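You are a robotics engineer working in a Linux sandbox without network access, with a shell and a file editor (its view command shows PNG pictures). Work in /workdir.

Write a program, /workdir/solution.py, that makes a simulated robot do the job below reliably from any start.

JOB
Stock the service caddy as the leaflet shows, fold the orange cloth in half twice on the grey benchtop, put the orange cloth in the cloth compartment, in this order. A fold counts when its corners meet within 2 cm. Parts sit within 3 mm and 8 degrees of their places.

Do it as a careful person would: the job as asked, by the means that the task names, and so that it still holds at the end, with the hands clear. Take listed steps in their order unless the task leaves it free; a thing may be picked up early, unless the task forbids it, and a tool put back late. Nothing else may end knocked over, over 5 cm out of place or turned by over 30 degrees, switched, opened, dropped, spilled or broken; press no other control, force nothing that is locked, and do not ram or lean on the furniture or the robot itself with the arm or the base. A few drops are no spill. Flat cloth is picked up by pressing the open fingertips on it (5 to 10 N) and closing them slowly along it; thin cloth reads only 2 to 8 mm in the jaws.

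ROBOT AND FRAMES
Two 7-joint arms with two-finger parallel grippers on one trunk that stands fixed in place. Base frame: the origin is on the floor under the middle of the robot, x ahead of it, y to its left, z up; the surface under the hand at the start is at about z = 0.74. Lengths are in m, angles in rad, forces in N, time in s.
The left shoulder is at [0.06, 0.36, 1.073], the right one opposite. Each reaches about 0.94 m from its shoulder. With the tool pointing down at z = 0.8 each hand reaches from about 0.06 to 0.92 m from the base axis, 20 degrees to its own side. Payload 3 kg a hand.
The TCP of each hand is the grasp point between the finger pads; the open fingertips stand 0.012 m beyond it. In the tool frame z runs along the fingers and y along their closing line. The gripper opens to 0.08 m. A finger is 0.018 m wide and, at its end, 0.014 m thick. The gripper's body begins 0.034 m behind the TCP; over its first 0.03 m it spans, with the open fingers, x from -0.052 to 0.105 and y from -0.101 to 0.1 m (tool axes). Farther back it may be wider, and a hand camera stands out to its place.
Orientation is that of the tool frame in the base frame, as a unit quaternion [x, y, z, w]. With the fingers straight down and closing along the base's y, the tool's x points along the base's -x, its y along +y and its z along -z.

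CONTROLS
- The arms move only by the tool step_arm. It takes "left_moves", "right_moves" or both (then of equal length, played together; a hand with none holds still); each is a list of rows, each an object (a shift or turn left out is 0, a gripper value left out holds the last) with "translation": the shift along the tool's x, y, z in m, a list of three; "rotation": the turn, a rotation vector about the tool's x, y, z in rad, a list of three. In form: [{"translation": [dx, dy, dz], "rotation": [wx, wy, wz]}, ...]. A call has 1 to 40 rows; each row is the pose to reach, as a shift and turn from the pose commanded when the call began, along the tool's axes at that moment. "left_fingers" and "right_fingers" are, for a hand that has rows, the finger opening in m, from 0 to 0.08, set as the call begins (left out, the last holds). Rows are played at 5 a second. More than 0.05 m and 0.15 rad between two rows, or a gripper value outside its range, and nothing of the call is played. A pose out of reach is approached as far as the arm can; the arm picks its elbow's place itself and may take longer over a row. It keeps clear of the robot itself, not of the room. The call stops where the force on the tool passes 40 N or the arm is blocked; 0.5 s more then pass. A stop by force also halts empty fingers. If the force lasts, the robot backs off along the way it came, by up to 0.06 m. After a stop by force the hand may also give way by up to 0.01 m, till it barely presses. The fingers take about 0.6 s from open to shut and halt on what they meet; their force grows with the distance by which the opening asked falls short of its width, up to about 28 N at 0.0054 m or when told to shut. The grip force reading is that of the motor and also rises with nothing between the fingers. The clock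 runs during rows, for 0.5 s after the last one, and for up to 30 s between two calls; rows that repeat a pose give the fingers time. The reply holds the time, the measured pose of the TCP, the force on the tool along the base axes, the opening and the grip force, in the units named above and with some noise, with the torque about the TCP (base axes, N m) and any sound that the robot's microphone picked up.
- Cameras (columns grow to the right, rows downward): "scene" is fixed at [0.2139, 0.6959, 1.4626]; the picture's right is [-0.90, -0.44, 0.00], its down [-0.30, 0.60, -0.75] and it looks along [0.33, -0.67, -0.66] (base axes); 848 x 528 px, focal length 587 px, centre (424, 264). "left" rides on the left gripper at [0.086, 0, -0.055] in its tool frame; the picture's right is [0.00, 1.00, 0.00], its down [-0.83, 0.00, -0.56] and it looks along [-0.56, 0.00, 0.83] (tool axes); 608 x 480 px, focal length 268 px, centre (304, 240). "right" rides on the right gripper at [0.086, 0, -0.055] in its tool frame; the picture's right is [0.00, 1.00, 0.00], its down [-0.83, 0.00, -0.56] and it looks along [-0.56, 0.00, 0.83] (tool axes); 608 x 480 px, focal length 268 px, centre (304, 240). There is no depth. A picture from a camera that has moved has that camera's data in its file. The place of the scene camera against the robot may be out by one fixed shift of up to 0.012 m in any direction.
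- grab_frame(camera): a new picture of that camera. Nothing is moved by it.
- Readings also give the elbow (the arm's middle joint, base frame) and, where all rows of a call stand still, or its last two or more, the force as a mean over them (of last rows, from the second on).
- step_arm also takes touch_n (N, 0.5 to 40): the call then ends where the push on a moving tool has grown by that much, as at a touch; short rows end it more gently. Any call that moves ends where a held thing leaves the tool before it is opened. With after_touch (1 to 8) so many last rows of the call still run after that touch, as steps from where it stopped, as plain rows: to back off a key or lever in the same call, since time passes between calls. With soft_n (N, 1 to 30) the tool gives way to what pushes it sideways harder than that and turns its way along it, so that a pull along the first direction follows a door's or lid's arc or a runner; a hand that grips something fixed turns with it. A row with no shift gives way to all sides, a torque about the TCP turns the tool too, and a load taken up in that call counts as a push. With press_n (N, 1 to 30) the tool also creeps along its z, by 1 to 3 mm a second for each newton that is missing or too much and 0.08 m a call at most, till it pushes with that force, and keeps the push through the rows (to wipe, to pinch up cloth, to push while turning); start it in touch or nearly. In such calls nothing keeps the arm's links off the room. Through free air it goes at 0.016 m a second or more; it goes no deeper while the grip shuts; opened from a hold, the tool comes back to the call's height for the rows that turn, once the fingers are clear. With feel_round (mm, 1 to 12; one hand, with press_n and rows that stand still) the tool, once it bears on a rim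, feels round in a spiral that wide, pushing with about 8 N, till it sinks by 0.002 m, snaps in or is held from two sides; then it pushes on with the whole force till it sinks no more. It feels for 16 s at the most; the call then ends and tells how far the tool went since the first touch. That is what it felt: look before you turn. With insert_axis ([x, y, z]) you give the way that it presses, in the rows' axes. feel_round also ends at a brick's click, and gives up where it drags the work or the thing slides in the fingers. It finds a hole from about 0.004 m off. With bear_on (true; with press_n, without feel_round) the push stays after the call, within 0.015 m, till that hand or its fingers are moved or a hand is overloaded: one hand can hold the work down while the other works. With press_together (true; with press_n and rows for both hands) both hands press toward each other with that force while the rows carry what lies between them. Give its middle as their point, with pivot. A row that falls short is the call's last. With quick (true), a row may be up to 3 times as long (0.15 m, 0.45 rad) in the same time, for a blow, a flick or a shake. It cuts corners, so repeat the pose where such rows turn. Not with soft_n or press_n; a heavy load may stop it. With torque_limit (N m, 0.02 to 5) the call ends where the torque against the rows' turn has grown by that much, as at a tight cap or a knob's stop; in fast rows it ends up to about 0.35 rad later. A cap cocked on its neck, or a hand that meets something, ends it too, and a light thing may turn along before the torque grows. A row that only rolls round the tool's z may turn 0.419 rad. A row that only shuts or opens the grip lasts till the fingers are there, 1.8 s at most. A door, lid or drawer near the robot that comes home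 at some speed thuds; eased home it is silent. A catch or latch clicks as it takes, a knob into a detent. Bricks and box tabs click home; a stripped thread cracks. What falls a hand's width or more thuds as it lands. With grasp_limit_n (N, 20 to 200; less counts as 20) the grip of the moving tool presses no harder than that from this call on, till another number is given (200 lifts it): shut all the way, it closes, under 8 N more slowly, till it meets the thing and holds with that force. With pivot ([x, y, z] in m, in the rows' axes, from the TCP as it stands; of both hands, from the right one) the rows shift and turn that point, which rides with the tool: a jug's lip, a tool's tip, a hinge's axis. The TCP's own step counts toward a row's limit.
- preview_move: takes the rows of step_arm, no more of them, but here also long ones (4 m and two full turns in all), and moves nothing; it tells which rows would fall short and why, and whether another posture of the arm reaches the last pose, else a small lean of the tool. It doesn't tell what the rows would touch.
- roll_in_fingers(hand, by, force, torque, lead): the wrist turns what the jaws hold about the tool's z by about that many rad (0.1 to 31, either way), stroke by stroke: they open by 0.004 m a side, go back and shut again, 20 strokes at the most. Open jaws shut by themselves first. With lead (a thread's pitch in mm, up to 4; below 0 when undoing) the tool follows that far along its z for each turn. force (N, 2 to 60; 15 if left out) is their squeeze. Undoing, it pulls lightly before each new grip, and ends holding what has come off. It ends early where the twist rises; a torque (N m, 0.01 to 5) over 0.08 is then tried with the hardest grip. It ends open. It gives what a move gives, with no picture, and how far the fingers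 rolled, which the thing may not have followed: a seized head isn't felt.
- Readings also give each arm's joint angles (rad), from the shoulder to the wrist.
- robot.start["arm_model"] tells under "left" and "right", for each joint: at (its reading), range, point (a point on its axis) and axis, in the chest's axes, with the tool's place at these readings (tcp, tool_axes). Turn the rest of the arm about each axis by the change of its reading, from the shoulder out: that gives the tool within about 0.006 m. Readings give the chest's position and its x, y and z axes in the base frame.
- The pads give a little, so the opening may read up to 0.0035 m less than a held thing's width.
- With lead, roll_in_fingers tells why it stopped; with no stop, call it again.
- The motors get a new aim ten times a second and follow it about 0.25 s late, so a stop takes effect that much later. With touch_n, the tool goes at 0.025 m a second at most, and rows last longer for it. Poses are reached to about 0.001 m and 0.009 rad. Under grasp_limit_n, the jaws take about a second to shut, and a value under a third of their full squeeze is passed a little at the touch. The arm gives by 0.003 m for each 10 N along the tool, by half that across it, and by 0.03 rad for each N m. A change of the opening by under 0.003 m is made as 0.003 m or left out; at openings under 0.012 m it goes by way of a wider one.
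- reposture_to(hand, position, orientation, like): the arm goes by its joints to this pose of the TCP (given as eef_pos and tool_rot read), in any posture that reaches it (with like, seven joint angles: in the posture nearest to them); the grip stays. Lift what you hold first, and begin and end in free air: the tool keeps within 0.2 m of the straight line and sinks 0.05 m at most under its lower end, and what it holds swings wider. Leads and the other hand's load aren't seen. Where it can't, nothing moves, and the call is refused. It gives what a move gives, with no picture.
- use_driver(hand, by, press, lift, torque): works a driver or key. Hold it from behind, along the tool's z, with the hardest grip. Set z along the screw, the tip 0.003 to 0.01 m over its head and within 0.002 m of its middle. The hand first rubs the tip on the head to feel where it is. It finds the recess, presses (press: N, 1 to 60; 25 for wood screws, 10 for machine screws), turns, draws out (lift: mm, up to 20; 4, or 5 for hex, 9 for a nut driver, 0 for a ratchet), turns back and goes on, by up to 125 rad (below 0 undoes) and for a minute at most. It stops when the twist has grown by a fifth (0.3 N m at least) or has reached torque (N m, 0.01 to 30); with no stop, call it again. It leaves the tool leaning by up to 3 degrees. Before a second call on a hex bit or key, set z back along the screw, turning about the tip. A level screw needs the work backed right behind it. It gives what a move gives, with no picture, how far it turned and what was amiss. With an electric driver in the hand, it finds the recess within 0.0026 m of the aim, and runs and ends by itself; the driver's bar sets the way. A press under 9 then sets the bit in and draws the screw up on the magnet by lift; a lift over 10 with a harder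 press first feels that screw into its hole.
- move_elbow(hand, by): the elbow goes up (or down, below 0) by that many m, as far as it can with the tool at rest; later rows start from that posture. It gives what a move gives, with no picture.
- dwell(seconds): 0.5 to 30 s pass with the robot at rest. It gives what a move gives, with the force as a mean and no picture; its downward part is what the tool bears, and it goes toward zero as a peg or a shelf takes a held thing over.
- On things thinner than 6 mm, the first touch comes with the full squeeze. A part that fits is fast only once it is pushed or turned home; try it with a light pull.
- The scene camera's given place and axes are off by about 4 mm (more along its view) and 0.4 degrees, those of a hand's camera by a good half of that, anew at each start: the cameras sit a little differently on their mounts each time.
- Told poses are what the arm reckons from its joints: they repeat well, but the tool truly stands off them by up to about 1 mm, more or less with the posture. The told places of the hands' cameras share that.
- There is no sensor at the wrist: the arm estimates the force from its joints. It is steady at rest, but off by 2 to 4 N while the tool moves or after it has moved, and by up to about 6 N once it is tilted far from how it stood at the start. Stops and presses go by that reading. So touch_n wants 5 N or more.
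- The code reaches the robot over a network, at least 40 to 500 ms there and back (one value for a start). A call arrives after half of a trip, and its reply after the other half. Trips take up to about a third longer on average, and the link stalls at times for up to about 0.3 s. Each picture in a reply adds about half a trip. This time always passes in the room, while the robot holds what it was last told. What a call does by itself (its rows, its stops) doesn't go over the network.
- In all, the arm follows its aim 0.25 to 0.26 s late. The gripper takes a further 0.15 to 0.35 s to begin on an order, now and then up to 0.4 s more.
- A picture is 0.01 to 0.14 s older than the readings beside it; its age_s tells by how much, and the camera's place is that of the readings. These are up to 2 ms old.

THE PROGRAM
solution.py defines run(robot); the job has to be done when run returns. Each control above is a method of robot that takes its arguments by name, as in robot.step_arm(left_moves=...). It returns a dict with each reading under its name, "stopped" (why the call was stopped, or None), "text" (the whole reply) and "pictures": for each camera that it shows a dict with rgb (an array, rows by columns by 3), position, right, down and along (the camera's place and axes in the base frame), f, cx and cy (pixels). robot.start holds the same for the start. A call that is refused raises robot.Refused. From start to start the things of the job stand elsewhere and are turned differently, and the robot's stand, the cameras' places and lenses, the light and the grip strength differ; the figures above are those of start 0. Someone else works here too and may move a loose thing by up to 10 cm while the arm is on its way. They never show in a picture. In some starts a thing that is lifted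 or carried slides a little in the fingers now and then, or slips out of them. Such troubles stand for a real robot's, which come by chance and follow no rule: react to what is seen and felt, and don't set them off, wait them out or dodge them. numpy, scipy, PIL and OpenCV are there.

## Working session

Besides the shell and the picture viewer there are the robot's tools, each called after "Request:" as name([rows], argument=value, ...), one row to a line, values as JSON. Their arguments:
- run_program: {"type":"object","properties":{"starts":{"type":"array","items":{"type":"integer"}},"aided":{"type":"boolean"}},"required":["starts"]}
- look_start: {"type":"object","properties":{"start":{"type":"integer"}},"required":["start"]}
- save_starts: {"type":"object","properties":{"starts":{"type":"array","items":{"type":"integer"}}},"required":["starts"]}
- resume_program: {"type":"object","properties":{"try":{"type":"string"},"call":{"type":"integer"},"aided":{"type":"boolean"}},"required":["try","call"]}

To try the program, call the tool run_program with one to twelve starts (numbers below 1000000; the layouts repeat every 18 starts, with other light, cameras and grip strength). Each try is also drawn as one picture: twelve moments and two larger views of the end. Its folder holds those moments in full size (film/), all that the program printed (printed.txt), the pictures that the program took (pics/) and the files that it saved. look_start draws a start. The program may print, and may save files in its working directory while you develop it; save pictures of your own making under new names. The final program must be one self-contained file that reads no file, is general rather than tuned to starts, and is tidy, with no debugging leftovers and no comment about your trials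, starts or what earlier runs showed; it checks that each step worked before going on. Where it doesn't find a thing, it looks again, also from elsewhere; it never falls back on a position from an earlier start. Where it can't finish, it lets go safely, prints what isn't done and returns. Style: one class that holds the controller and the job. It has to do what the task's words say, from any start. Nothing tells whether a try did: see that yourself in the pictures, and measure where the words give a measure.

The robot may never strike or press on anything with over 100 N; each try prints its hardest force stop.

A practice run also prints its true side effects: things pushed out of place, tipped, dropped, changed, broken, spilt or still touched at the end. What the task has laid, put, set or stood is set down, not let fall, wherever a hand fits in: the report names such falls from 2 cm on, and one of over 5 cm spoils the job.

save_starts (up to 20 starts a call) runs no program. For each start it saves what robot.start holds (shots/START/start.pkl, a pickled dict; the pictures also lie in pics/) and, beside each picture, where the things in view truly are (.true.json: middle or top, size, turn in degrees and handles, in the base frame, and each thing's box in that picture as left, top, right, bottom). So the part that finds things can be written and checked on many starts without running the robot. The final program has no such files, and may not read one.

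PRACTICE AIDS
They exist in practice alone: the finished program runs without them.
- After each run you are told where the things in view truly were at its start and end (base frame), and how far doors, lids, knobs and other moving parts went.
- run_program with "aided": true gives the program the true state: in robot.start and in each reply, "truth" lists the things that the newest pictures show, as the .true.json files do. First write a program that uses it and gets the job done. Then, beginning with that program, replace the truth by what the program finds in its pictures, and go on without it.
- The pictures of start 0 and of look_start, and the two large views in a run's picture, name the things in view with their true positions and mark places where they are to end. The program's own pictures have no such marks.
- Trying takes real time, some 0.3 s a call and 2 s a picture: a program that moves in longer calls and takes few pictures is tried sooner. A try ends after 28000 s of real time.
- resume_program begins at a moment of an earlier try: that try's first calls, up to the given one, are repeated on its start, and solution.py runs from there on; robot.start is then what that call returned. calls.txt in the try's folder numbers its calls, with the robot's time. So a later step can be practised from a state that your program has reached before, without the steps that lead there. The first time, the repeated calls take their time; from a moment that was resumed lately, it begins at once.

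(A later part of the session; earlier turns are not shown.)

```bash
cd /workdir; cat src/d_ctrl.py src/z_run.py; cat dev/x2.py dev/x1.py dev/cl.py dev/harness.py; cat solution.py
```

```text
class CaddyJob:
    """The controller of the two arms and the job that it does."""

    def __init__(self, robot):
        self.robot = robot
        self.reading = robot.start
        self.mount = {hand: np.eye(4) for hand in HANDS}
        self.grey = {}
        self.table = BENCH_HEIGHT
        self.bench = self.caddy = self.leaflet = None
        self.places, self.last_seen, self.refuted = {}, {}, []
        self.mishap = False
        self.stocked = set()
        self.held = {hand: None for hand in HANDS}
        self.heap = np.zeros((0, 3))
        self.chance = np.random.default_rng(0)

    # ------------------------------------------------------------ moving

    def tool(self, hand):
        turn = Rotation.from_quat(self.reading[hand + "_tool_rot"]).as_rotvec()
        return place(self.reading[hand + "_eef_pos"], turn)

    def pose(self, hand):
        return tool_pose(hand, self.tool(hand))

    def opening(self, hand):
        return self.reading[hand + "_grip_width"]

    def rows(self, hand, poses):
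        back = np.linalg.inv(self.tool(hand))
        steps = [back @ tool_place(pose) for pose in poses]
        return [{"translation": m[:3, 3].tolist(), "rotation": Rotation.from_matrix(m[:3, :3]).as_rotvec().tolist()}
                for m in steps]

    def move(self, ways, step=0.04, grips=None, **options):
        """Take each hand through its list of poses, together. False if something stopped them."""
        tracks = {hand: [self.pose(hand)] for hand in ways}
        for goals in zip(*ways.values()):
            count = max(steps_between(tracks[hand][-1], goal, step) for hand, goal in zip(ways, goals))
            for hand, goal in zip(ways, goals):
                tracks[hand] += list(np.linspace(tracks[hand][-1], goal, count + 1)[1:])
        options.update({hand + "_fingers": float(width) for hand, width in (grips or {}).items()})
        tracks = {hand: track[1:] for hand, track in tracks.items()}
        while any(tracks.values()):
            count = 20 if any(abs(t[:40][-1][3] - t[0][3]) > 2.6 for t in tracks.values()) else 40
            moves = {hand + "_moves": self.rows(hand, track[:count]) for hand, track in tracks.items()}
            self.reading = self.robot.step_arm(**moves, **options)
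            if self.reading["stopped"]:
                return False
            tracks = {hand: track[count:] for hand, track in tracks.items()}
            if any(t and np.linalg.norm((t[0] - self.pose(hand))[:3]) > 0.048 for hand, t in tracks.items()):
                return False
        return True

    def grip(self, widths, rows=5, **options):
        options.update({hand + "_fingers": float(width) for hand, width in widths.items()})
        self.reading = self.robot.step_arm(**{hand + "_moves": [{}] * rows for hand in widths}, **options)

    def near(self, hand, pose, tolerance=0.004):
        gap = self.pose(hand) - pose
        return np.linalg.norm(gap[:3]) < tolerance and np.linalg.norm(wrap(gap[3:])) < 10 * tolerance

    def room(self, points, target=None):
        """How far each point is from the leaflet, the wall and the parts other than a target."""
        gaps = [leaflet_distance(self.leaflet, points), WALL - carry(np.linalg.inv(self.bench), points)[:, 0]]
        if target is not None:
            gaps.append(caddy_distance(self.caddy, points))
        for thing in PARTS:
            if thing.name in self.places and thing is not target:
                gaps += [solid_distance(shape, self.places[thing.name], points) for shape in thing.solids]
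        return np.min(gaps, axis=0)

    def clearance(self, hand, poses, opening, target=None, lenient=False):
        """The least gap between the arm and the room over these poses; -1 if one is out of reach."""
        tips = np.vstack(fingers(opening, np.vstack([PAD, KNUCKLE])))
        if self.held[hand] is not None:
            tips = np.vstack([tips, carry(self.held[hand].matrix, self.held[hand].thing.points[::3])])
        points, radii, lowest = [], [], np.inf
        for pose in poses:
            reached, balls = arm_shape(hand, pose)
            if not reached and not lenient:
                return -1.0
            matrix = tool_place(pose)
            body = carry(matrix, HAND_BODY)
            points += [carry(matrix, tips), body, balls[:, :3]]
            radii += [np.zeros(len(tips) + len(body)), balls[:, 3]]
            lowest = min(lowest, body[:, 2].min(), (balls[:, 2] - balls[:, 3]).min())
        return min((self.room(np.vstack(points), target) - np.concatenate(radii)).min(), lowest - self.table)

    def routes(self, hand, start, goal):
        """Lists of poses to pass between two poses, the plainest first."""
        def raised(pose, z):
            return shifted(pose, UP * max(0.0, z - pose[2]))

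        def drawn_back(pose, x):
            return shifted(pose, [min(0.0, x - pose[0]), 0, 0])

        cruise = self.table + 0.095 + (self.held[hand].thing.hold if self.held[hand] else 0.005)
        for z in (cruise, cruise + 0.06):
            a, b = raised(start, z), raised(goal, z)
            yield from ([a, b], [a, np.r_[a[:3], b[3:]], b], [a, np.r_[b[:3], a[3:]], b])
            for x in self.leaflet[0, 3] - np.array([0.0, 0.06, 0.12]):
                yield [a, drawn_back(a, x), drawn_back(b, x), b]
            middle = np.array([self.leaflet[0, 3] - 0.14, SIDE[hand] * 0.06, z])
            yield [a, np.r_[middle, a[3:]], np.r_[middle, a[3], 0, 0], np.r_[middle, b[3], 0, 0], np.r_[middle, b[3:]], b]
        yield [raised(start, self.table + 0.35), raised(goal, self.table + 0.35)]

    def travel(self, hand, goal, opening=None):
        """Go to a pose in free air, round the leaflet and over everything else."""
        start, width = self.pose(hand), max(self.opening(hand), opening or 0)
        wanted = min(0.015, self.clearance(hand, [start, goal], width, lenient=True) - 0.001)
        best, best_route = -np.inf, None
        for route in self.routes(hand, start, goal):
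            corners = [start] + route + [goal]
            poses = np.vstack([np.linspace(a, b, steps_between(a, b, 0.02, 0.2) + 1)[1:]
                               for a, b in zip(corners, corners[1:])])
            gap = self.clearance(hand, poses, width, lenient=True)
            merit = min(0.0, gap - wanted) - 0.002 * sum(not arm_shape(hand, pose)[0] for pose in poses)
            if merit > best and gap > min(wanted, 0.003) - 0.002:
                best, best_route = merit, route
            if best == 0:
                break
        if best_route is None:
            return False
        arrived = self.move({hand: best_route + [goal]}, grips=None if opening is None else {hand: opening})
        if arrived and not self.near(hand, goal) and self.near(hand, goal, 0.03):
            self.move({hand: [goal, goal]})
        return self.near(hand, goal, 0.008)

    def parking(self, hand):
        return pose_at((0.38, 0.47 if hand == "left" else self.bench[1, 3] - 0.42, self.table + 0.26))

    def park(self, hand):
        if not self.near(hand, self.parking(hand), 0.03):
            self.travel(hand, self.parking(hand))

    # ------------------------------------------------------------ looking

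    def look(self, hand):
        """A picture from a hand, with the benchtop's colour as 1 and the hand itself blanked."""
        shot = self.robot.grab_frame(camera=hand)["pictures"][hand]
        told = place(shot["position"])
        told[:3, :3] = Rotation.from_matrix(np.c_[shot["right"], shot["down"], shot["along"]]).as_matrix()
        view = Bag(hand=hand, told=told, camera=told @ self.mount[hand], maps={},
                   focal=np.array([shot["f"], shot["cx"] - 0.5, shot["cy"] - 0.5]),
                   rgb=cv2.GaussianBlur(shot["rgb"].astype(np.float32), (0, 0), 0.6))
        own = [points for shape in (PAD, np.vstack([PAD[PAD[:, 2] < 0], KNUCKLE]))
               for points in fingers(self.opening(hand), shape)]
        view = without(view, [carry(self.tool(hand), points) for points in own])
        view.rgb[425:] = np.nan
        if self.bench is None:
            spots = block((0.42, -0.24, self.table), (0.55, 0.16, self.table), 0.01)
        else:
            spots = carry(self.bench, block((-0.27, -0.16, 0), (0.27, 0.4, 0), 0.01))
            spots = spots[leaflet_distance(self.leaflet, spots) > 0.02]
        tones = sample(view.rgb, pixels(view, spots))
        tones = tones[np.isfinite(tones[:, 0])]
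        tones = tones[np.ptp(tones, axis=1) < 0.3 * tones.max(1, initial=0)]
        if hand in self.grey:
            relative = tones / self.grey[hand]
            tones = tones[(np.ptp(relative, axis=1) < 0.12 * relative.max(1, initial=0)) & (relative[:, 1] > 0.5)]
        if len(tones) > 40:
            self.grey[hand] = np.median(tones, axis=0)
        view.rgb /= self.grey.get(hand, np.nanmedian(view.rgb[::8, ::8], axis=(0, 1)))
        return view

    def find_caddy(self, view, around, span, turn):
        """The caddy's place within a span and turn of the given one, and the share of its rims met."""
        points, directions = socket_outline()
        rims, holes = [(points + inset * np.cross(UP, directions))[::3] for inset in (0.0018, 0.009)]

        def light_on_dark(v):
            light = np.nan_to_num(v.rgb.mean(2), nan=1.0)
            floor = cv2.morphologyEx(light, cv2.MORPH_OPEN, np.ones((11, 11)))
            return cv2.GaussianBlur((light - floor) * ramp(floor, 0.8, 0.55), (0, 0), 1.0) + 0 * v.rgb[..., 0]

        origins = around[:3, 3] + block((-span, -span, 0), (span, span, 0), 0.003)
        yaws = heading(around[:2, 0]) + np.linspace(-turn, turn, 2 * round(turn / 0.05) + 1)
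        rough, = sweep([view], light_on_dark, rims, holes, origins, yaws)
        return refine([view], rough, socket_outline, (0.005, 0.005, 0.005, 0, 0, 0.03), (4, 3, 2), True)

    def find_leaflet(self, views):
        points, directions = leaflet_outline()
        normal = unit(np.array([-LEAFLET_TOP[1], 0, LEAFLET_TOP[0]]))
        inward = np.cross(normal, directions)[::2]

        def warmth(v):
            paper = 6 * np.log((v.rgb[..., 0] + 0.1) / (v.rgb[..., 2] + 0.1))
            return cv2.GaussianBlur(np.clip(paper, -0.3, 0.7) + 0.5 * v.rgb[..., 1].clip(0, 1.3), (0, 0), 1.5)

        origins = lattice(np.arange(0.48, 0.9, 0.006), np.arange(-0.32, 0.15, 0.006), [self.table])
        guesses = sweep(views, warmth, points[::2] + 0.007 * inward, points[::2] - 0.007 * inward, origins,
                        np.arange(-0.12, 0.13, 0.03), 4)
        return max((refine(views, guess, leaflet_outline, (0.01, 0.01, 0, 0, 0, 0.03), (9, 5, 3, 2), True)
                    for guess in guesses), key=lambda fit: fit[1])

    def find_bench(self, views):
        points, directions = bench_outline()
        inward = np.cross(UP, directions)
        expected = np.r_[carry(self.caddy, [0.0875, 0.278, 0])[:2], self.table]

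        def coolness(v):
            return 4 * np.log((v.rgb[..., 2] + 0.1) / (v.rgb[..., 0] + 0.1)) + v.rgb[..., 1]

        origins = expected + block((-0.1, -0.1, 0), (0.1, 0.1, 0), 0.004)
        rough, = sweep(views, coolness, points + 0.004 * inward, points - 0.004 * inward, origins,
                       [heading(self.caddy[:2, 0])])
        return refine(views, rough, bench_outline, (0.005, 0.005, 0, 0, 0, 0.01), (4, 2), True)

    def calibrate(self, hand, views, with_caddy):
        """Find how the camera sits on its mount, and with it the caddy, from views of the sockets."""
        mount, caddy, points = self.mount[hand], self.caddy, socket_outline()[0][::6]
        spread = np.r_[0.002, 0.002, 0.003, [0.002] * 3, np.array([0.005, 0.005, 0.001, 0.02]) * (with_caddy or 1e-3)]
        seen = [pixels(view, carry(self.find_caddy(view, caddy, 0.024, 0)[0], points)) for view in views]

        def arrange(state, view):
            return (view.told @ mount @ place(state[:3], state[3:6]),
                    place(state[6:9]) @ caddy @ place((0, 0, 0), state[9]))

        def misses(scaled):
            setups = [arrange(scaled * spread, view) for view in views]
            return np.r_[np.ravel([project(camera, view.focal, carry(matrix, points)) - spots
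                                   for (camera, matrix), view, spots in zip(setups, views, seen)]), scaled]

        start = least_squares(misses, np.zeros(len(spread)), loss="soft_l1").x * spread
        state, share = fit_edges(views, arrange, socket_outline, spread, (4, 3, 2, 2), True, start)
        if share > 0.55:
            self.mount[hand] = mount @ place(state[:3], state[3:6])
            self.caddy = arrange(state, views[0])[1]
            self.table = self.bench[2, 3] = self.leaflet[2, 3] = self.caddy[2, 3]
        return share

    def survey(self):
        """Find the caddy, the leaflet and the bench, and calibrate both hand cameras."""
        self.move({hand: [np.r_[self.pose(hand)[:2], 1.1, self.pose(hand)[3:]]] for hand in HANDS})
        for aside in (0, -0.07, 0.06):
            views = []
            for x, pitch in ((0.44, -0.3), (0.5, 0.4), (0.58, -0.15)):
                self.move({hand: [pose_at((x, SIDE[hand] * 0.26 - 0.08 + aside, 1.1), 0, pitch)] for hand in HANDS})
                views += [self.look(hand) for hand in HANDS]
            self.caddy, caddy_share = self.find_caddy(views[-1], place((0.53, -0.42, self.table)), 0.2, 0.15)
            leaflet, leaflet_share = self.find_leaflet(views)
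            bench, bench_share = self.find_bench(views)
            if min(caddy_share, leaflet_share, bench_share) > 0.4:
                break
        else:
            raise RuntimeError("the caddy, the leaflet or the bench cannot be made out")
        self.leaflet, self.bench, self.caddy[2, 3] = leaflet, bench, self.table
        self.park("left")
        sockets = carry(self.caddy, [0.097, 0, SOCKET_RIM])
        for hand, stands in (("right", ((0.2, 0, -0.35), (0.2, 0, 0.25), (0.19, 1.57, 0.1), (0.19, 2.3, -0.3))),
                             ("left", ((0.3, -1.1, 0.5), (0.24, -1.1, 0.5)))):
            views = []
            for distance, yaw, pitch in stands:
                poses = [viewing(sockets, distance + more, yaw, pitch) for more in np.arange(0, 0.3, 0.02)]
                pose = next((p for p in poses if self.clearance(hand, [p], 0.08) > 0.02), None)
                if pose is not None and self.travel(hand, pose):
                    views.append(self.look(hand))
            if self.calibrate(hand, views, hand == "right") <= 0.55 and hand == "right":
                raise RuntimeError("the sockets cannot be measured")
            if hand == "right":
                self.park(hand)

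    # ------------------------------------------------------------ the job

    def run(self):
        self.survey()
        self.scan()
        for thing in PARTS:
            self.stock(thing)


def run(robot):
    CaddyJob(robot).run()
from x1 import *
def OC(job): return np.array(job.spy.truth['orange cloth']['own_corners'])
def layer_test(job,hand,along,inset,op,roll,press=7):
    ring=job.see_cloth(); s=SIDE[hand]
    x=ring[:,0].max()-along; m=np.abs(ring[:,0]-x)<.01; e=ring[m][np.argmax(s*ring[m][:,1])]
    pose=pose_at(job.over([x,e[1]-s*inset]),0,0,-s*roll)
    job.follow([{hand:shifted(pose,UP*.15)},{hand:shifted(pose,UP*.025)}],grips={hand:op})
    job.move({hand:[shifted(pose,UP*.003)]},.005,touch_n=10); job.grip({hand:op},3,press_n=press); z=job.pose(hand)[2]
    job.grip({hand:0},2,press_n=press); w=job.opening(hand); st=job.reading['stopped']; z2=job.pose(hand)[2]
    job.move({hand:[shifted(pose,np.array([0,-s*.015,.05]))]},.01); hpic(job,hand)
    oc=OC(job); oc=oc[s*oc[:,1]>0]
    job.log('#',hand,along,inset,op,roll,'z %.4f %.4f'%(z-.752,z2-.752),'w',w,job.opening(hand),'corner z',(oc[:,2]-.74).round(3),'STOP' if st else '')
    job.move({hand:[shifted(pose,UP*.006)]},.01); job.release([hand])
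def fpic(job,hand):
    v=job.robot.grab_frame(camera=hand)['pictures'][hand]['rgb']; cv2.imwrite(f'cloth/s{job.spy.n:04d}.jpg',v[::-1,::-1,::-1])
def spread_of(oc): return cdist(oc,oc).max()
def flip_mid(job,hand,s,share=.45,op=.04,h=.035,short=.035,roll=.35,rise=.1):
    """fold the end on side s over"""
    ring=job.see_cloth(); c=oblong_of(ring,.1415,.283,.03)
    c=np.roll(c,-np.argmax((c+np.roll(c,-1,0))[:,1]),0)  # far-left, near-left, near-right, far-right
    (f0,n0),(f1,n1)=((c[0],c[1]),(c[3],c[2]))[::s]
    a,b=f0+share*(n0-f0),f1+share*(n1-f1); u=unit(b-a)
    a=ring[np.argmin(np.linalg.norm(ring-a,axis=1))]
    pose=pose_at(job.over(a+(op/2-.005)*u),heading(f0-n0))
    job.pinch({hand:pose},op); job.log('# w',job.opening(hand))
    goal=pose_at(job.over(b-short*u,h),heading(f1-n1),0,s*roll)
    t=(1-np.cos(np.linspace(0,math.pi,17)[1:]))/2
    stops=[{hand:shifted(pose+k*(goal-pose),UP*(2*rise-h)*math.sqrt(k*(1-k)))} for k in t]
    job.follow(stops[:8],.02); fpic(job,hand); job.follow(stops[8:]+stops[-1:],.02); fpic(job,hand); job.log('# held',OC(job).tolist())
    job.grip({hand:.07},4); fpic(job,hand)
    job.follow([{hand:backed(goal,.03)},{hand:shifted(backed(goal,.05),UP*.08)}],.02); fpic(job,hand)
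    job.see_cloth(); job.log('# END',OC(job).tolist(),spread_of(OC(job)))
from cl import *
def hpic(job,hand):
    v=job.robot.grab_frame(camera=hand)['pictures'][hand]['rgb']
    cv2.imwrite(f'cloth/h{job.spy.n:04d}.jpg',v[170:400,180:430,::-1])
def fold_test(job, styles, sign, dist, idx):
    """styles: hand -> (kind, release); sign -1 folds toward the robot"""
    ring=job.see_cloth(); T=job.T; u=np.array([sign,0.]); poses={}; goals={}; want={}
    for hand,(kind,rel) in styles.items():
        tc=np.array(T['own_corners'][idx[hand]][:2]); v=np.array([0,-SIDE[hand]])
        a,b,yaw,dy=dict(S1=(.017,.017,heading(u+v),1),S2=(.017,.017,heading(u+v),0),S3=(.012,.012,math.pi/2,0),S3b=(.005,.012,math.pi/2,0),S3c=(.018,.012,math.pi/2,0),S4=(.01,.025,0,0))[kind]
        yaw=wrap(yaw,-SIDE[hand]*.6,math.pi)
        poses[hand]=pose_at(job.over(tc+a*u+b*v),yaw); want[hand]=tc+dist*u
        y2=yaw+(wrap(heading(v-u)-yaw+SIDE[hand]*0*.1,SIDE[hand]*(-.1 if SIDE[hand]*yaw>0 else .1),math.pi) if dy else 0)
        goals[hand]=at_ease(hand,pose_at(job.over(want[hand]-a*u+b*v,.006),y2))
    job.move({h:[shifted(p,[0,SIDE[h]*.05,.15]),shifted(p,UP*.02)] for h,p in poses.items()},grips={h:.04 for h in poses})
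    for h,p in poses.items():
        job.move({h:[shifted(p,UP*.003)]},step=.005,touch_n=10); job.grip({h:.04},3,press_n=7); job.grip({h:0},2,press_n=7)
        job.move({h:[shifted(p,[0,-SIDE[h]*.006,.006])]},step=.005); hpic(job,h)
        job.log('#',h,styles[h],'w',job.opening(h),'tip in tool',carry(np.linalg.inv(job.tool(h)),job.spy.truth['orange cloth']['own_corners'][idx[h]]).round(3))
    share=(1-np.cos(np.linspace(0,math.pi,21)[1:]))/2
    job.move({h:[shifted(job.pose(h)+t*(g-job.pose(h)),UP*.8*dist*math.sqrt(t*(1-t))+[0,-SIDE[h]*.006*min(1,5*(1-t)),0]) for t in share] for h,g in goals.items()},.025)
    for h in poses:
        hpic(job,h); job.log('#',h,'w',job.opening(h),'held tip - want',(np.array(job.spy.truth['orange cloth']['own_corners'][idx[h]])-np.r_[want[h],.74]).round(3))
    for h,(kind,rel) in styles.items():
        p=job.pose(h)
        if rel=='open': job.grip({h:.04},4)
        if rel=='sweep': job.grip({h:.02},3); job.move({h:[shifted(p,np.r_[.03*u,0])]},step=.008)
        job.move({h:[shifted(job.pose(h),UP*.04)]},step=.015); hpic(job,h)
    job.move({h:[shifted(job.pose(h),[0,SIDE[h]*.05,.1])] for h in poses})
    job.see_cloth()
    for h in poses: job.log('#',h,styles[h],'END tip - want',(np.array(job.T['own_corners'][idx[h]])-np.r_[want[h],.74]).round(3))
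"""cloth dev helpers"""
import sys,glob,os,re; sys.path.insert(0,'/workdir/dev')
from draw import *
def restore(robot, run, quiet=()):
    s=re.findall(r'start(\d+)',os.getcwd())[0]
    job=make(robot,quiet=tuple(quiet)+('free_top','over','reaching','edge_distance','cloth_distance'))
    _,old,_=load(sorted(glob.glob(f'/workdir/runs/{run}_start{s}/views/*.pkl'))[-1])
    for k in 'mount grey table bench caddy leaflet places stocked'.split(): setattr(job,k,getattr(old,k))
    watch(job); return job
def ortho(job,views,T=None,ring=None,label=''):
    low,high=job.free_top(); pit=.0016
    xs=np.arange(low[0]+.44,low[0]-.06,-pit); ys=np.arange(high[1]+.03,low[1]-.05,-pit)[:420]
    sp=lattice(xs,ys,[job.table+.002]).reshape(len(xs),len(ys),3)
    a=np.array([sample(v.rgb,pixels(v,sp)) for v in views])
    k=0 if T is None or T['centre'][1]>(low[1]+high[1])/2 or len(a)==1 else 1
    im=np.where(np.isnan(a[k]),a[(k+1)%len(a)],a[k]); im=np.clip(np.nan_to_num(im)*150,0,255).astype(np.uint8)[:,:,::-1].copy()
    px=lambda p:(int(round((ys[0]-p[1])/pit)),int(round((xs[0]-p[0])/pit)))
    if ring is not None:
        for p in ring[::3]: cv2.circle(im,px(p),0,(255,0,0),-1)
        for c in corners_of(ring): cv2.putText(im,'%d'%np.degrees(c.angle),px(c.tip-.012*c.inward+[0,.012]),0,.35,(0,0,160),1)
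    if T:
        for i,p in enumerate(T['own_corners']): cv2.circle(im,px(p),3,[(0,255,0),(255,255,0),(255,0,255),(255,255,255)][i],-1 if p[2]<.7425 else 1)
        label+=' open %.2f'%T['lies_open']
    cv2.putText(im,label,(3,12),0,.4,(0,255,255),1)
    return cv2.resize(im,(400,300),interpolation=cv2.INTER_AREA)
def watch(job):
    see=job.see_cloth; os.makedirs('cloth',exist_ok=True)
    def g(*a,**k):
        ring=see(*a,**k); T=job.spy.truth.get('orange cloth'); job.T=T
        cv2.imwrite(f'cloth/{job.spy.n:04d}.png',ortho(job,job.views,T,ring,os.path.basename(os.getcwd())+f' {job.spy.n}'))
        pickle.dump((ring,T),open(f'cloth/{job.spy.n:04d}.pkl','wb'))
        if T: job.log('TRUE',T['own_corners'],T['lies_open'],T['top_z'])
        return ring
    job.see_cloth=g
if __name__=='__main__':
    rows=[[cv2.imread(p) for p in sorted(glob.glob(r+'/cloth/*.png'))] for g in sys.argv[3:] for r in sorted(glob.glob('/workdir/runs/'+g))]
    n=int(sys.argv[1]); sc=float(sys.argv[2]); out=[]
    for r in rows:
        out+=r+[np.zeros((300,400,3),np.uint8)]*(-len(r)%n)
    grid([cv2.resize(i,None,fx=sc,fy=sc,interpolation=cv2.INTER_AREA) for i in out],n,'/tmp/a.png')
"""dev harness: logs calls, truth comparisons, and saves views"""
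import sys, time, pickle, traceback, os, functools
import numpy as np
import job as J
from job import *
np.set_printoptions(precision=4, suppress=True, linewidth=200)
class Spy:
    def __init__(s, robot, log): s.r = robot; s.start = robot.start; s.Refused = robot.Refused; s.truth = {}; s.log = log; s.n = 0; s.t = 0; s.cap = 1e9; s.take(robot.start)
    def take(s, r):
        for t in r.get('truth') or []: s.truth[t['name']] = t
        s.t = r.get('t', s.t)
    def __getattr__(s, name):
        def f(**kw):
            if s.t > s.cap: raise TimeoutError('cap')
            r = getattr(s.r, name)(**kw); s.take(r); s.n += 1
            if name == 'step_arm':
                hs = [h for h in HANDS if h + '_moves' in kw]
                extra = {k: (round(v, 4) if isinstance(v, float) else v) for k, v in kw.items() if 'moves' not in k}
                s.log(f"  . {len(kw[hs[0] + '_moves'])}r", *[f"{h[0]}{r[h + '_eef_pos']} w{r[h + '_grip_width']} F{r[h + '_force']}" for h in hs], extra or '', ('STOP ' + r['stopped'].split('): ')[-1].replace('the force on the tool ', '')[:44]) if r['stopped'] else '', [f'{k[:30]}:{str(v)[:90]}' for k, v in r.items() if 'sound' in k or 'heard' in k or 'short' in k or 'out of reach' in k] or '')
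            return r
        return f
def short(v):
    if isinstance(v, np.ndarray):
        if v.shape == (4, 4): return f"[{v[:3, 3]} yaw {np.degrees(heading(v[:2, 0])):.1f} tilt {np.degrees(np.arccos(np.clip(v[2, 2], -1, 1))):.1f}]"
        return str(v.round(4).tolist()) if v.size <= 16 else f'arr{v.shape}'
    if isinstance(v, Bag):
        if hasattr(v, 'name'): return v.name.split()[0]
        if hasattr(v, 'rgb'): return 'view'
        return '{' + ' '.join(f'{k}={short(x)}' for k, x in vars(v).items()) + '}'
    if isinstance(v, (tuple, list)): return '(' + ', '.join(short(x) for x in v[:8]) + ')'
    if isinstance(v, dict): return '{' + ', '.join(f'{k}:{short(x)}' for k, x in v.items()) + '}'
    if isinstance(v, (float, np.floating)): return f'{v:.4f}'
    return 'fn' if callable(v) else str(v)
QUIET = set('tool pose opening rows move grip near room clearance parking park look in_sight standing bench_spots hover grasps still_held setting socket run cloth_spots colour_fit guesses locate travel let_go routes doubt note hold_point onward_grasps view_from approach free_top over upward edge_distance cloth_distance on_support pinch_options aloof passable follow outline gather'.split())
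def make(robot, quiet=()):
    f = open('log.txt', 'w'); t0 = time.time()
    def log(*a): print(f'{spy.n:4d} {spy.t:6.1f}', *[short(x) if isinstance(x, Bag) else x for x in a], file=f, flush=True)
    spy = Spy(robot, log); job = J.CaddyJob(spy); job.log = log; job.spy = spy
    def wrapm(name):
        m = getattr(job, name)
        def g(*a, **k):
            if name in ('stock', 'pick', 'insert', 'set_aside', 'scan'): log('>>', name, *[short(x) for x in a])
            c = time.process_time(); r = m(*a, **k); c = time.process_time() - c
            x = ''
            th = a[0] if a and isinstance(a[0], Bag) and hasattr(a[0], 'name') else None
            if name == 'measure_held' and job.held[a[0]]:
                h = job.held[a[0]]; M = job.tool(a[0]) @ h.matrix; T = spy.truth.get(h.thing.name)
                x = f"inhand {h.matrix[:3, 3]} lean {h.matrix[0, 2]:.3f}" + (f" ERR {1000 * (carry(M, UP * h.thing.height / 2) - T['centre']).round(4)} ttilt {T['tilt']}" if T else '')
            if name in ('measure', 'inspect') and th.name in job.places:
                m_ = job.places[th.name]; T = spy.truth.get(th.name); x = short(m_) + (f" axis {m_[:3, 2].round(2)}" if lies(m_) else '')
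                if T: x += f" ERR {1000 * (carry(m_, UP * th.height / 2) - T['centre']).round(4)} " + (f"ttilt {T['tilt']}" if lies(m_) or T['tilt'] > 3 else '' if th.round else f"{wrap(np.degrees(heading(m_[:2, 0])) + 90 - T['yaw'], 0, 180):.1f}")
            if name == 'seated' and th.name in spy.truth:
                T = spy.truth[th.name]; x = f"TRUE off {1000 * (T['centre'] - carry(job.socket(th, job.caddy), UP * th.height / 2)).round(4)} yaw {T['yaw']} tilt {T['tilt']}"
            if name == 'calibrate': x = f"{1000 * job.mount[a[0]][:3, 3]} {1000 * Rotation.from_matrix(job.mount[a[0]][:3, :3]).as_rotvec()} caddy {short(job.caddy)}"
            if name == 'scan': x = {n.split()[0]: (('L' if lies(m_) else '') + str(round(1000 * np.linalg.norm(carry(m_, UP * .027)[:2] - spy.truth[n]['centre'][:2]))) if n in spy.truth else ('L' if lies(m_) else '') + str(m_[:2, 3].round(3))) for n, m_ in job.places.items() if n not in job.stocked}
            if name in ('pinch','hang','trail','release','fold_back','stow','trailing_corners') and 'orange cloth' in spy.truth: x = 'OC ' + str(spy.truth['orange cloth']['own_corners'])
            log(name, *[short(v) for v in a if not (isinstance(v, Bag) and hasattr(v, 'rgb'))], '->', short(r), x, f'cpu {c:.1f}' if c > 1 else '')
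            return r
        setattr(job, name, g)
    for name, v in vars(J.CaddyJob).items():
        if callable(v) and not name.startswith('_') and name not in QUIET and name not in quiet: wrapm(name)
    for fn in ('refine',):
        orig = getattr(J, fn)
        def g(*a, orig=orig, **k):
            r = orig(*a, **k); os.environ.get('V') and log('    refine', short(r)); return r
        setattr(J, fn, g)
    look = job.look
    def lk(hand):
        v = look(hand)
        os.makedirs('views', exist_ok=True)
        st = {k: x for k, x in vars(job).items() if not callable(x) and k not in ("robot", "spy", "views")}
        st['reading'] = {k: x for k, x in job.reading.items() if k not in ('pictures', 'text')}
        pickle.dump((Bag(**{**vars(v), 'rgb': v.rgb.astype(np.float16)}), st, dict(spy.truth)), open(f'views/{spy.n:04d}.pkl', 'wb'))
        return v
    job.look = lk
    return job
def guard(job, fn):
    t = time.time()
    try: fn(); print('OK', round(time.time() - t))
    except Exception as e:
        job.log(traceback.format_exc()); print('EXC', repr(e)[:200])
def load(path):
    v, st, truth = pickle.load(open(path, 'rb')); v.rgb = v.rgb.astype(np.float32); v.maps = {}
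    job = J.CaddyJob(Bag(start=None)); vars(job).update(st)
    for h in job.held.values():
        if h is not None: h.thing = next(p for p in PARTS if p.name == h.thing.name)
    return v, job, truth
import sys
sys.path.insert(0, '/workdir/dev')
from x2 import *
def run(robot):
    job = restore(robot,'015',quiet=('pinch_poses','take_cloth')); job.spy.cap=900
    guard(job, lambda: flip_mid(job,'right',-1))
```

```bash
cd /workdir; cat src/e_parts.py
```

```text
    # ------------------------------------------------------------ finding the parts

    def in_sight(self, view, point):
        return leaflet_distance(self.leaflet, np.linspace(point, view.camera[:3, 3], 30)).min() > 0.004

    def colour_fit(self, thing, views, matrix, shifts=np.zeros((1, 3))):
        """The part's score over the views that have it in sight, for each shift of its place."""
        middle = carry(matrix, telling(thing, matrix).points.mean(0))
        scores = [part_scores(thing, view, matrix, shifts) for view in views if self.in_sight(view, middle)]
        scores = np.reshape(scores, (-1, len(shifts)))
        return np.nansum(scores, 0) / (np.isfinite(scores).sum(0) + 0.1)

    def doubt(self, thing, spots):
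        """What counts against finding the part at each spot: far from where it was, or seen empty."""
        def distance(point):
            return np.linalg.norm((spots - point)[..., :2], axis=-1)

        far = 0.5 * np.clip(distance(self.last_seen[thing.name]) - 0.1, 0, 0.5) if thing.name in self.last_seen else 0
        return far + sum(0.15 * (distance(point) < 0.035) for name, point in self.refuted if name == thing.name)

    def guesses(self, thing, views, spots, ways):
        """The few places among these spots and postures at which the part's colours fit best."""
        key = telling(thing, ways[0])
        coloured = [cv2.dilate(np.nan_to_num(likeness(view, key.colour)), np.ones((5, 5))) for view in views]
        found = []
        for posture in ways:
            middle = carry(posture, UP * (0.2 * key.bottom + 0.8 * key.top))
            hits = [np.nan_to_num(sample(image, pixels(view, spots + middle))) for view, image in zip(views, coloured)]
            left = spots[np.max(hits, axis=0) > 0.5]
            while len(left):
                close = np.abs(left - left[0]).max(1) < 0.05
                group, left = left[close], left[~close]
                scores = self.colour_fit(thing, views, place(group.mean(0)) @ posture, group - group.mean(0))
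                scores -= self.doubt(thing, group)
                found += [(scores[i], place(group[i]) @ posture) for i in np.argsort(-scores)[:40] if scores[i] > 0.1]
        return distinct(found, 5, 0.006)

    def locate(self, thing, views, spots, expected=None):
        """The place that suits the part's colours and edges best; None if none does.

        With an expected place the views are close ones. After a mishap the part may have fallen.
        """
        best, best_place, close = 1.0, None, expected is not None
        for fallen in (False, True)[:1 + self.mishap]:
            spread = (0.002, 0.002, 0.002 * fallen, 0, 0, 0 if thing.round and not fallen else 0.25)
            guesses = self.guesses(thing, views, spots, postures(thing, fallen, math.pi / (12 if close else 8)))
            if close and lies(expected) == fallen:
                guesses.append(expected if fallen else place(np.r_[expected[:2, 3], spots[0, 2]], heading(expected[:2, 0])))
            for guess in guesses:
                matrix, share = refine(views, guess, lambda v, m: part_outline(thing, v, m), spread,
                                       (6, 4, 2.5, 1.5) if close else (2, 1.5))
                colours = self.colour_fit(thing, views, matrix)[0]
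                merit = colours + share - 0.08 * fallen - (0 if close else self.doubt(thing, matrix[:3, 3]))
                if colours > (0.1 if close and share > 0.85 else 0.25) and merit > best:
                    best, best_place = merit, matrix
                if best > 1.7:
                    return best_place
        return best_place

    def bench_spots(self, pitch):
        half = np.r_[BENCH_SIZE, 0] / 2 + [0.004, 0.004, 0]
        spots = carry(self.bench, block(-half, half, pitch))
        return spots[np.minimum(caddy_distance(self.caddy, spots), leaflet_distance(self.leaflet, spots)) > 0.005]

    def on_support(self, spots):
        """The spots at the level of what bears a part there: the bench, the compartment's floor or the rims."""
        local = carry(np.linalg.inv(self.caddy), spots)
        inside = (np.abs(local[:, :2]) < np.array(CADDY_SIZE[:2]) / 2).all(1)
        level = np.where(local[:, 0] < COMPARTMENT_MIDDLE[0] + COMPARTMENT_SIZE / 2, CADDY_FLOOR, SOCKET_RIM)
        return np.c_[spots[:, :2], self.table + inside * level]

    def edge_distance(self, points):
        """How far inside the free edges of the benchtop the points are."""
        local = carry(np.linalg.inv(self.bench), points)
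        return np.minimum(local[..., 0] + BENCH_SIZE[0] / 2, BENCH_SIZE[1] / 2 - local[..., 1])

    def cloth_distance(self, points):
        return np.linalg.norm(points[:, None, :2] - self.heap[None, :, :2], axis=2).min(1, initial=1)

    def cloth_spots(self, views, z):
        """The spots over the bench at which every view that has them shows the cloth."""
        spots = self.bench_spots(0.006) + UP * z
        shown = np.stack([sample(likeness(view, "orange"), pixels(view, spots)) for view in views], 1)
        spots = spots[np.nan_to_num(mean_seen(shown, 0)) > 0.75]
        for matrix in self.places.values():
            spots = spots[np.linalg.norm((spots - matrix[:3, 3])[:, :2], axis=1) > 0.02]
        return spots

    def view_from(self, hand, poses):
        """A picture from the first of these poses that the hand can take up; None if there is none."""
        pose = next((p for p in poses if self.clearance(hand, [p], 0.08) > 0.015), None)
        if pose is None:
            return None
        self.park(OTHER[hand])
        return self.look(hand) if self.travel(hand, pose, 0.08) else None

    def scan(self, thorough=False):
        """Look over the bench for the parts that are not stocked yet, and for the cloth."""
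        stands = [("left", -0.2, 0.0), ("left", -0.15, 0.27), ("left", 0.02, 0.36)]
        if thorough:
            stands += [("left", 0.15, 0.36), ("right", -0.03, 0.05), ("right", -0.12, -0.2), ("right", 0.1, -0.28)]
        views = []
        for hand, *spot in stands:
            poses = [viewing(carry(self.bench, np.r_[spot, 0]), 0.36, 0, pitch) for pitch in (-0.2, 0, 0.2)]
            views += filter(None, [self.view_from(hand, poses)])
        spots = self.bench_spots(0.003)
        if thorough:
            rims = carry(self.caddy, block((0.04, -0.095, 0), (0.155, 0.095, 0), 0.003))
            spots, self.mishap = self.on_support(np.vstack([spots, rims])), True
        for thing in PARTS:
            if thing.name not in self.stocked:
                self.note(thing, self.locate(thing, views, spots))
        self.heap = self.cloth_spots(views, 0.015)

    def note(self, thing, matrix):
        self.places.pop(thing.name, None)
        if matrix is not None:
            self.places[thing.name] = matrix
            self.last_seen.setdefault(thing.name, matrix[:3, 3])

    def measure(self, thing, view):
        """Bring the part's place up to date from a close view. False if it is not near there."""
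        expected = self.places[thing.name]
        middle, = self.on_support(carry(expected, UP[None] * thing.height / 2))
        for span in (0.014, 0.11):
            matrix = self.locate(thing, [view], middle + block((-span, -span, 0), (span, span, 0), 0.002), expected)
            if matrix is not None:
                break
        else:
            self.refuted.append((thing.name, middle))
        if matrix is not None and matrix[:3, 2] @ expected[:3, 2] < -0.7 and not thing.bottle:
            matrix = end_for_end(thing, matrix)
        self.note(thing, matrix)
        return matrix is not None

    def inspect(self, thing):
        """Look at a fallen part from its sides till it is clear which end is its top."""
        lead = 0.0
        for turn, hand in itertools.product((1.57, -1.57, 0.8, -0.8, 2.4, -2.4), ("right", "left")):
            matrix = self.places[thing.name]
            poses = [viewing(carry(matrix, UP * thing.height / 2), distance, heading(matrix[:2, 2]) + turn, pitch)
                     for distance in (0.17, 0.22) for pitch in (0.1, -0.2)]
            view = self.view_from(hand, [tool_pose(hand, tool_place(pose)) for pose in poses])
            if view is None:
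                continue
            if not self.measure(thing, view) or not lies(self.places[thing.name]) or thing.bottle:
                return
            matrix = self.places[thing.name]
            lead += top_sign(thing, view, matrix) - top_sign(thing, view, end_for_end(thing, matrix))
            if lead < 0:
                self.places[thing.name], lead = end_for_end(thing, matrix), -lead
            if lead > 0.6:
                return

    # ------------------------------------------------------------ moving the parts

    def hover(self, thing, grasp):
        return backed(grasp, thing.height - thing.hold + FINGERTIP + 0.015 + 0.02 * (grasp[2] < self.table + 0.03))

    def hold_point(self, thing, matrix):
        point = carry(matrix, UP * thing.hold)
        return np.r_[point[:2], max(point[2], carry(matrix, thing.points)[:, 2].min() + 0.017, self.table + 0.017)]

    def grasps(self, thing, hand, matrix, onward, skews=((0, 0),)):
        """Ways to take a part. An onward one suits its socket, or stands it up. A skew is a yaw and a roll."""
        point = self.hold_point(thing, matrix)
        natural = 0.6 * heading(point - SHOULDER[hand])
        pitches = (0,) if onward else (0, 0.2, 0.4, 0.6, -0.2, -0.4, -0.7, -1.0)
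        if lies(matrix):
            yaws, pitches = heading(-matrix[:2, 2]) + np.arange(2 - onward) * math.pi, (RIGHTING,) if onward else pitches
        elif thing.round:
            yaws = natural + np.arange(24) * math.pi / 12
        else:
            yaws = heading(matrix[:2, 1]) + np.arange(0, 4, 1 + onward) * math.pi / 2
        found = []
        for yaw, pitch, skew in itertools.product(yaws, pitches, skews):
            width = np.ptp(carry(matrix, thing.body.points) @ tool_place(pose_at(point, yaw))[:3, 1])
            pose = tool_pose(hand, tool_place(pose_at(point, yaw + skew[0], pitch, skew[1])))
            slant = np.abs(skew).sum()
            for margin in (0.008, 0.004):
                opening = width + 2 * margin + 0.025 * slant
                gap = self.clearance(hand, [pose, self.hover(thing, pose)], opening, thing)
                tips = carry(tool_place(pose), np.vstack(fingers(opening, PAD)))
                cost = (0.25 * abs(pose[3] - natural) + 60 * max(0, 0.012 - self.cloth_distance(tips).min())
                        + 100 * (0.008 - margin) + 3 * slant + 1.5 * (not onward))
                if not (onward and lies(matrix)):
                    cost += 2 * abs(pitch) + 150 * max(0, 0.014 - gap)
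                if gap > (0.004 if onward else 0.001):
                    found.append(Bag(hand=hand, pose=pose, opening=opening, width=width, cost=cost, slant=slant,
                                     inserts=onward and not lies(matrix)))
                if gap > 0.012 or gap < -0.004:
                    break
        return found

    def onward_grasps(self, thing, matrix):
        return [grasp for hand in (HANDS if lies(matrix) else ["right"]) for grasp in self.grasps(thing, hand, matrix, True)]

    def choose_grasp(self, thing):
        matrix = self.places[thing.name]
        options = self.onward_grasps(thing, matrix)
        if all(grasp.cost > 1.5 for grasp in options):
            options += [grasp for hand in HANDS for grasp in self.grasps(thing, hand, matrix, False)]
        if not options:
            skews = lattice(*[np.linspace(-0.3, 0.3, 5)] * 2)
            options = [grasp for hand in HANDS for grasp in self.grasps(thing, hand, matrix, False, skews)]
        return min(options, key=lambda grasp: grasp.cost, default=None)

    def approach(self, thing):
        """Hover over a part till a close look bears out its place. Returns the grasp, or None."""
        for _ in range(4):
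            grasp, expected = self.choose_grasp(thing), self.places[thing.name]
            if grasp is None:
                return None
            self.park(OTHER[grasp.hand])
            if not (self.travel(grasp.hand, self.hover(thing, grasp.pose), grasp.opening)
                    and self.measure(thing, self.look(grasp.hand))):
                return None
            matrix = self.places[thing.name]
            if lies(matrix) and not lies(expected):
                return None
            axis = 2 if lies(matrix) else 0
            turn = wrap(heading(matrix[:2, axis]) - heading(expected[:2, axis]), 0, math.pi)
            turn *= lies(matrix) or not thing.round
            pose = pose_at(self.hold_point(thing, matrix), grasp.pose[3] + turn, *grasp.pose[4:])
            width = np.ptp(carry(matrix, thing.body.points) @ tool_place(pose)[:3, 1])
            if (np.linalg.norm((pose - grasp.pose)[:3]) < 0.008 and abs(turn) < 0.25
                    and abs(width - grasp.width) < 0.002 + 0.06 * grasp.slant
                    and self.clearance(grasp.hand, [pose], grasp.opening, thing) > 0.001):
                grasp.pose = pose
                return grasp
        return None

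    def pick(self, thing):
        """Take a part from the bench. Returns the grasp, or None if the part is not in the hand."""
        grasp = self.approach(thing)
        if grasp is None:
            return None
        hand, hover = grasp.hand, self.hover(thing, grasp.pose)
        self.move({hand: [hover, backed(hover, -0.01)]}, step=0.01)
        self.move({hand: [grasp.pose]}, step=0.005, touch_n=10)
        if self.near(hand, grasp.pose):
            self.grip({hand: 0})
            if abs(self.opening(hand) + 0.001 - grasp.width) < 0.003 + 0.03 * grasp.slant:
                in_hand = squared(thing, np.linalg.inv(self.tool(hand)) @ self.places.pop(thing.name))
                self.held[hand] = Bag(thing=thing, matrix=in_hand, width=self.opening(hand), opening=grasp.opening)
                self.draw_in(hand)
                return grasp
            self.grip({hand: grasp.opening})
        self.move({hand: [hover]}, step=0.02)
        return None

    def draw_in(self, hand):
        """Bring a part that was taken near an edge of the bench inward, so that it is not carried over the floor."""
        held, start = self.held[hand], shifted(self.pose(hand), UP * 0.015)
        shifts = block((-0.02, -0.12, 0), (0.12, 0.02, 0), 0.02)
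        gain = np.minimum(self.edge_distance(start[:3] + shifts), 0.13) - self.edge_distance(start[:3])
        merit = gain - 0.3 * np.linalg.norm(shifts, axis=1)
        for shift in shifts[[i for i in np.argsort(-merit) if merit[i] > 0.01]]:
            poses = np.linspace(start, shifted(start, shift), 9)
            if (self.clearance(hand, poses[2:], held.width, held.thing) > 0.008
                    and self.cloth_distance(poses[1:]).min() > min(0.03, self.cloth_distance(poses[:1])[0] - 0.002)):
                self.move({hand: [start, poses[-1]]}, step=0.02)
                return

    def still_held(self, hand):
        """Whether the hand still has its part, if only by the cap."""
        held = self.held[hand]
        if held is not None and self.opening(hand) < 0.004:
            self.last_seen[held.thing.name] = self.pose(hand)[:3]
            self.held[hand], self.mishap = None, True
        elif held is not None and self.opening(hand) < held.width - 0.005:
            slide = held.thing.body.top + FINGERTIP - np.linalg.inv(held.matrix)[2, 3]
            held.matrix, held.width = held.matrix @ place(-UP * slide), self.opening(hand)
        return self.held[hand] is not None

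    def measure_held(self, hand, view, askew=False):
        """Bring up to date how far the held part has slid down the fingers, or also askew."""
        held, tool = self.held[hand], self.tool(hand)
        thing, matrix = held.thing, tool @ held.matrix
        down = -UP @ tool[:3, :3]
        slides = np.arange(-0.004, 0.024, 0.0015)[:, None] * down
        if askew:
            slides = (slides + np.arange(-0.009, 0.01, 0.0015)[:, None, None] * np.cross(down, [0, 1, 0])).reshape(-1, 3)
        best, start = -np.inf, matrix
        for lean in np.arange(-3 * askew, 3 * askew + 1) / 10:
            leaning = tool @ place((0, 0, 0), (0, lean, 0)) @ held.matrix
            scores = np.nan_to_num(part_scores(thing, view, leaning, slides @ tool[:3, :3].T))
            scores -= 4 * np.linalg.norm(slides, axis=1) + 0.3 * abs(lean)
            if scores.max() > best:
                best, start = scores.max(), place(tool[:3, :3] @ slides[scores.argmax()]) @ leaning
        spread = (0.002, 0.0005, 0.003, 0, 0.05, 0.01) if askew else (0, 0.0005, 0.003, 0, 0, 0.01)
        fits = [refine([view], guess, lambda v, m: part_outline(thing, v, m), spread, (6, 4, 2.5, 1.5), axes=tool)
                for guess in (matrix, start)]
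        matrix, share = max(fits, key=lambda fit: fit[1])
        if share < 0.45 and not askew:
            return self.measure_held(hand, view, True)
        if share > 0.45:
            held.matrix = np.linalg.inv(tool) @ matrix
        return share

    def setting(self, hand, point, yaw, upright=True):
        """The tool pose with this yaw that has the held part standing, or lying, on the point."""
        held = self.held[hand]
        pitch = -math.atan2(held.matrix[0, 2], -held.matrix[2, 2])
        pose = pose_at((0, 0, 0), yaw, pitch if upright else pitch - math.copysign(math.pi / 2, pitch))
        matrix = tool_place(pose) @ held.matrix
        return shifted(pose, point - np.r_[matrix[:2, 3], carry(matrix, held.thing.points)[:, 2].min()])

    def let_go(self, hand, opening):
        """Open the fingers round a part that rests, and draw them off it."""
        held, pose = self.held[hand], self.pose(hand)
        self.places[held.thing.name] = self.tool(hand) @ held.matrix
        self.last_seen[held.thing.name] = pose[:3]
        self.grip({hand: opening})
        self.held[hand] = None
        self.move({hand: [self.hover(held.thing, pose)]}, step=0.015)

    def free_spot(self, hand):
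        """A spot, a yaw and whether upright: how to put the held part down so that it can be taken onward."""
        held = self.held[hand]
        spots = self.bench_spots(0.02)
        gaps = np.min([self.room(spots + UP * 0.03), leaflet_distance(self.leaflet, spots) - 0.03,
                       self.cloth_distance(spots), 0.7 * self.edge_distance(spots),
                       carry(np.linalg.inv(self.caddy), spots)[:, 1] - CADDY_SIZE[1] / 2], axis=0)
        stretch = np.max([np.linalg.norm((spots - SHOULDER[h])[:, :2], axis=1) for h in (hand, "right")], axis=0)
        merit = np.minimum(gaps, 0.075) - 0.05 * stretch - np.maximum(0, stretch - 0.72)
        spots = spots[[i for i in np.argsort(-merit) if gaps[i] > 0.03]]
        fallback = None
        for upright in (True, False):
            if not -1.25 < self.setting(hand, spots[0], 0, upright)[4] < 0.85:
                continue
            for spot, turn in itertools.product(spots[:150], sorted(np.arange(-10, 11) * 0.3, key=abs)):
                pose = self.setting(hand, spot, 0.6 * heading(spot - SHOULDER[hand]) + turn, upright)
                poses = [pose, shifted(pose, UP * 0.1), self.hover(held.thing, pose)]
                if self.clearance(hand, poses, held.opening, held.thing) > (0.01 if upright else 0.003):
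                    fallback = fallback or (spot, pose[3], upright)
                    if self.onward_grasps(held.thing, tool_place(pose) @ held.matrix):
                        return spot, pose[3], upright
        return fallback

    def set_aside(self, hand):
        """Put the held part down on a free spot of the bench."""
        where = self.free_spot(hand)
        if where is None or not self.travel(hand, shifted(self.setting(hand, *where), UP * 0.03)) and self.still_held(hand):
            raise RuntimeError(f"no place can be reached for the {self.held[hand].thing.name}")
        if self.still_held(hand):
            self.measure_held(hand, self.look(hand))
            pose = self.setting(hand, *where)
            self.move({hand: [shifted(pose, UP * 0.008)]}, step=0.015)
            self.move({hand: [shifted(pose, UP * -0.001)]}, step=0.003, touch_n=6)
        if self.still_held(hand):
            self.let_go(hand, self.held[hand].opening)

    def socket(self, thing, caddy):
        return caddy @ place(np.r_[thing.socket, CADDY_FLOOR])

    def socket_yaw(self, thing):
        """The yaw of the right hand that has the most room at the part's socket."""
        held, goal = self.held["right"], self.socket(thing, self.caddy)
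        if thing.round:
            yaws = np.arange(-3, 9) * math.pi / 8
        else:
            skew = heading((tool_place(pose_at((0, 0, 0))) @ held.matrix)[:2, 0])
            yaws = wrap(heading(goal[:2, 0]) - skew, math.pi / 2, math.pi) + np.array([0, -math.pi])

        def merit(yaw):
            pose = self.setting("right", goal[:3, 3], yaw)
            gap = self.clearance("right", [pose, shifted(pose, UP * 0.025)], held.width + 0.009)
            return min(gap, 0.009) - 0.001 * abs(yaw - math.pi / 2)

        return max(yaws, key=merit)

    def find_sockets(self, view, hidden=()):
        """The caddy's place as this view shows it. A caddy that has been moved is noted anew."""
        bodies = [carry(self.places[p.name], p.points) for p in PARTS if p.name in self.stocked]
        seen, share = refine([without(view, bodies + list(hidden))], self.caddy, socket_outline,
                             (0.001, 0.001, 0.0003, 0, 0, 0.002), (5, 3, 1.5), True)
        if share < 0.55:
            found, found_share = self.find_caddy(without(view, hidden), self.caddy, 0.11, 0.3)
            seen = place(np.r_[found[:2, 3], self.table], heading(found[:2, 0])) if found_share > 0.55 else self.caddy
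        if np.abs(seen - self.caddy).max() > 0.004:
            self.caddy = seen
            self.places.update({p.name: self.socket(p, seen) for p in PARTS if p.name in self.stocked})
        return seen

    def insert(self, thing):
        """Put the part that the right hand holds into its socket. True if it was let go there."""
        hand, depth = "right", SOCKET_RIM - CADDY_FLOOR
        tries = 0
        for _ in range(6):
            yaw = self.socket_yaw(thing)
            above = shifted(self.setting(hand, self.socket(thing, self.caddy)[:3, 3], yaw), UP * (depth + 0.03))
            if self.near(hand, above, 0.03):
                self.move({hand: [above]}, step=0.015)
            else:
                self.travel(hand, above)
            if not self.still_held(hand) or tries == 2:
                break
            view = self.look(hand)
            self.measure_held(hand, view, askew=tries > 0)
            caddy = self.find_sockets(view, [carry(self.tool(hand) @ self.held[hand].matrix, thing.points)])
            home = self.setting(hand, self.socket(thing, caddy)[:3, 3], self.socket_yaw(thing))
            if not self.near(hand, shifted(home, UP * (depth + 0.03)), 0.03):
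                continue
            tries += 1
            self.move({hand: [shifted(home, UP * (depth + 0.005))] * 2}, step=0.015)
            self.move({hand: [shifted(home, UP * -0.001)]}, step=0.004, touch_n=9)
            if not self.still_held(hand):
                break
            if self.pose(hand)[2] < home[2] + 0.008:
                self.let_go(hand, self.held[hand].width + 0.009)
                return True
            self.move({hand: [shifted(self.pose(hand), UP * 0.015)]}, step=0.01)
        if self.still_held(hand):
            self.set_aside(hand)
        return False

    def seated(self, thing, view):
        """Whether the view shows the part home in its socket; it then counts as stocked."""
        def outline(v, matrix):
            points, directions = part_outline(thing, v, matrix)
            return points[points[:, 2] > SOCKET_RIM], directions[points[:, 2] > SOCKET_RIM]

        goal = self.socket(thing, self.find_sockets(view, [carry(self.socket(thing, self.caddy), thing.points)]))
        (matrix, share), (_, on_rim) = [refine([view], place(UP * z) @ goal, outline, (0.001, 0.001, 0.001, 0, 0, 0), (4, 2, 1.5))
                                        for z in (0, SOCKET_RIM - CADDY_FLOOR)]
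        coloured = thing.key.colour == "black" or part_scores(thing, view, matrix, np.zeros((1, 3)))[0] > 0.15
        if coloured and share > max(0.45, on_rim) and np.linalg.norm(matrix[:3, 3] - goal[:3, 3]) < 0.004:
            self.places[thing.name] = self.socket(thing, self.caddy)
            self.stocked.add(thing.name)
        return thing.name in self.stocked

    def search(self, thing, setbacks):
        """Look for a part, the harder the more often it has been missed: in its socket and under the cloth too."""
        if thing.name in self.last_seen and setbacks == 1 and self.check_socket(thing):
            return
        if setbacks >= 2 and setbacks % 2 == 0:
            any(self.shift_cloth() for _ in range(3))
        self.scan(thorough=setbacks % 2 == 1)

    def check_socket(self, thing):
        """Whether a look from above shows the part in its socket."""
        goal = self.socket(thing, self.caddy)
        view = self.view_from("right", [viewing(goal[:3, 3] + UP * 0.03, distance, 1.2, 0.1) for distance in (0.17, 0.2, 0.25)])
        return view is not None and self.seated(thing, view)

    def stock(self, thing):
        setbacks = 0
        for _ in range(14):
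            if thing.name not in self.places:
                self.search(thing, setbacks)
                setbacks += 1
            if thing.name in self.places and lies(self.places[thing.name]):
                self.inspect(thing)
            if thing.name in self.places and thing.name not in self.stocked:
                grasp = self.pick(thing)
                if grasp is None:
                    self.note(thing, None)
                    self.mishap = True
                elif not grasp.inserts:
                    self.set_aside(grasp.hand)
                elif self.insert(thing):
                    self.seated(thing, self.look("right"))
            if thing.name in self.stocked:
                return
            if setbacks > 7:
                break
        raise RuntimeError(f"the {thing.name} could not be stocked")
```

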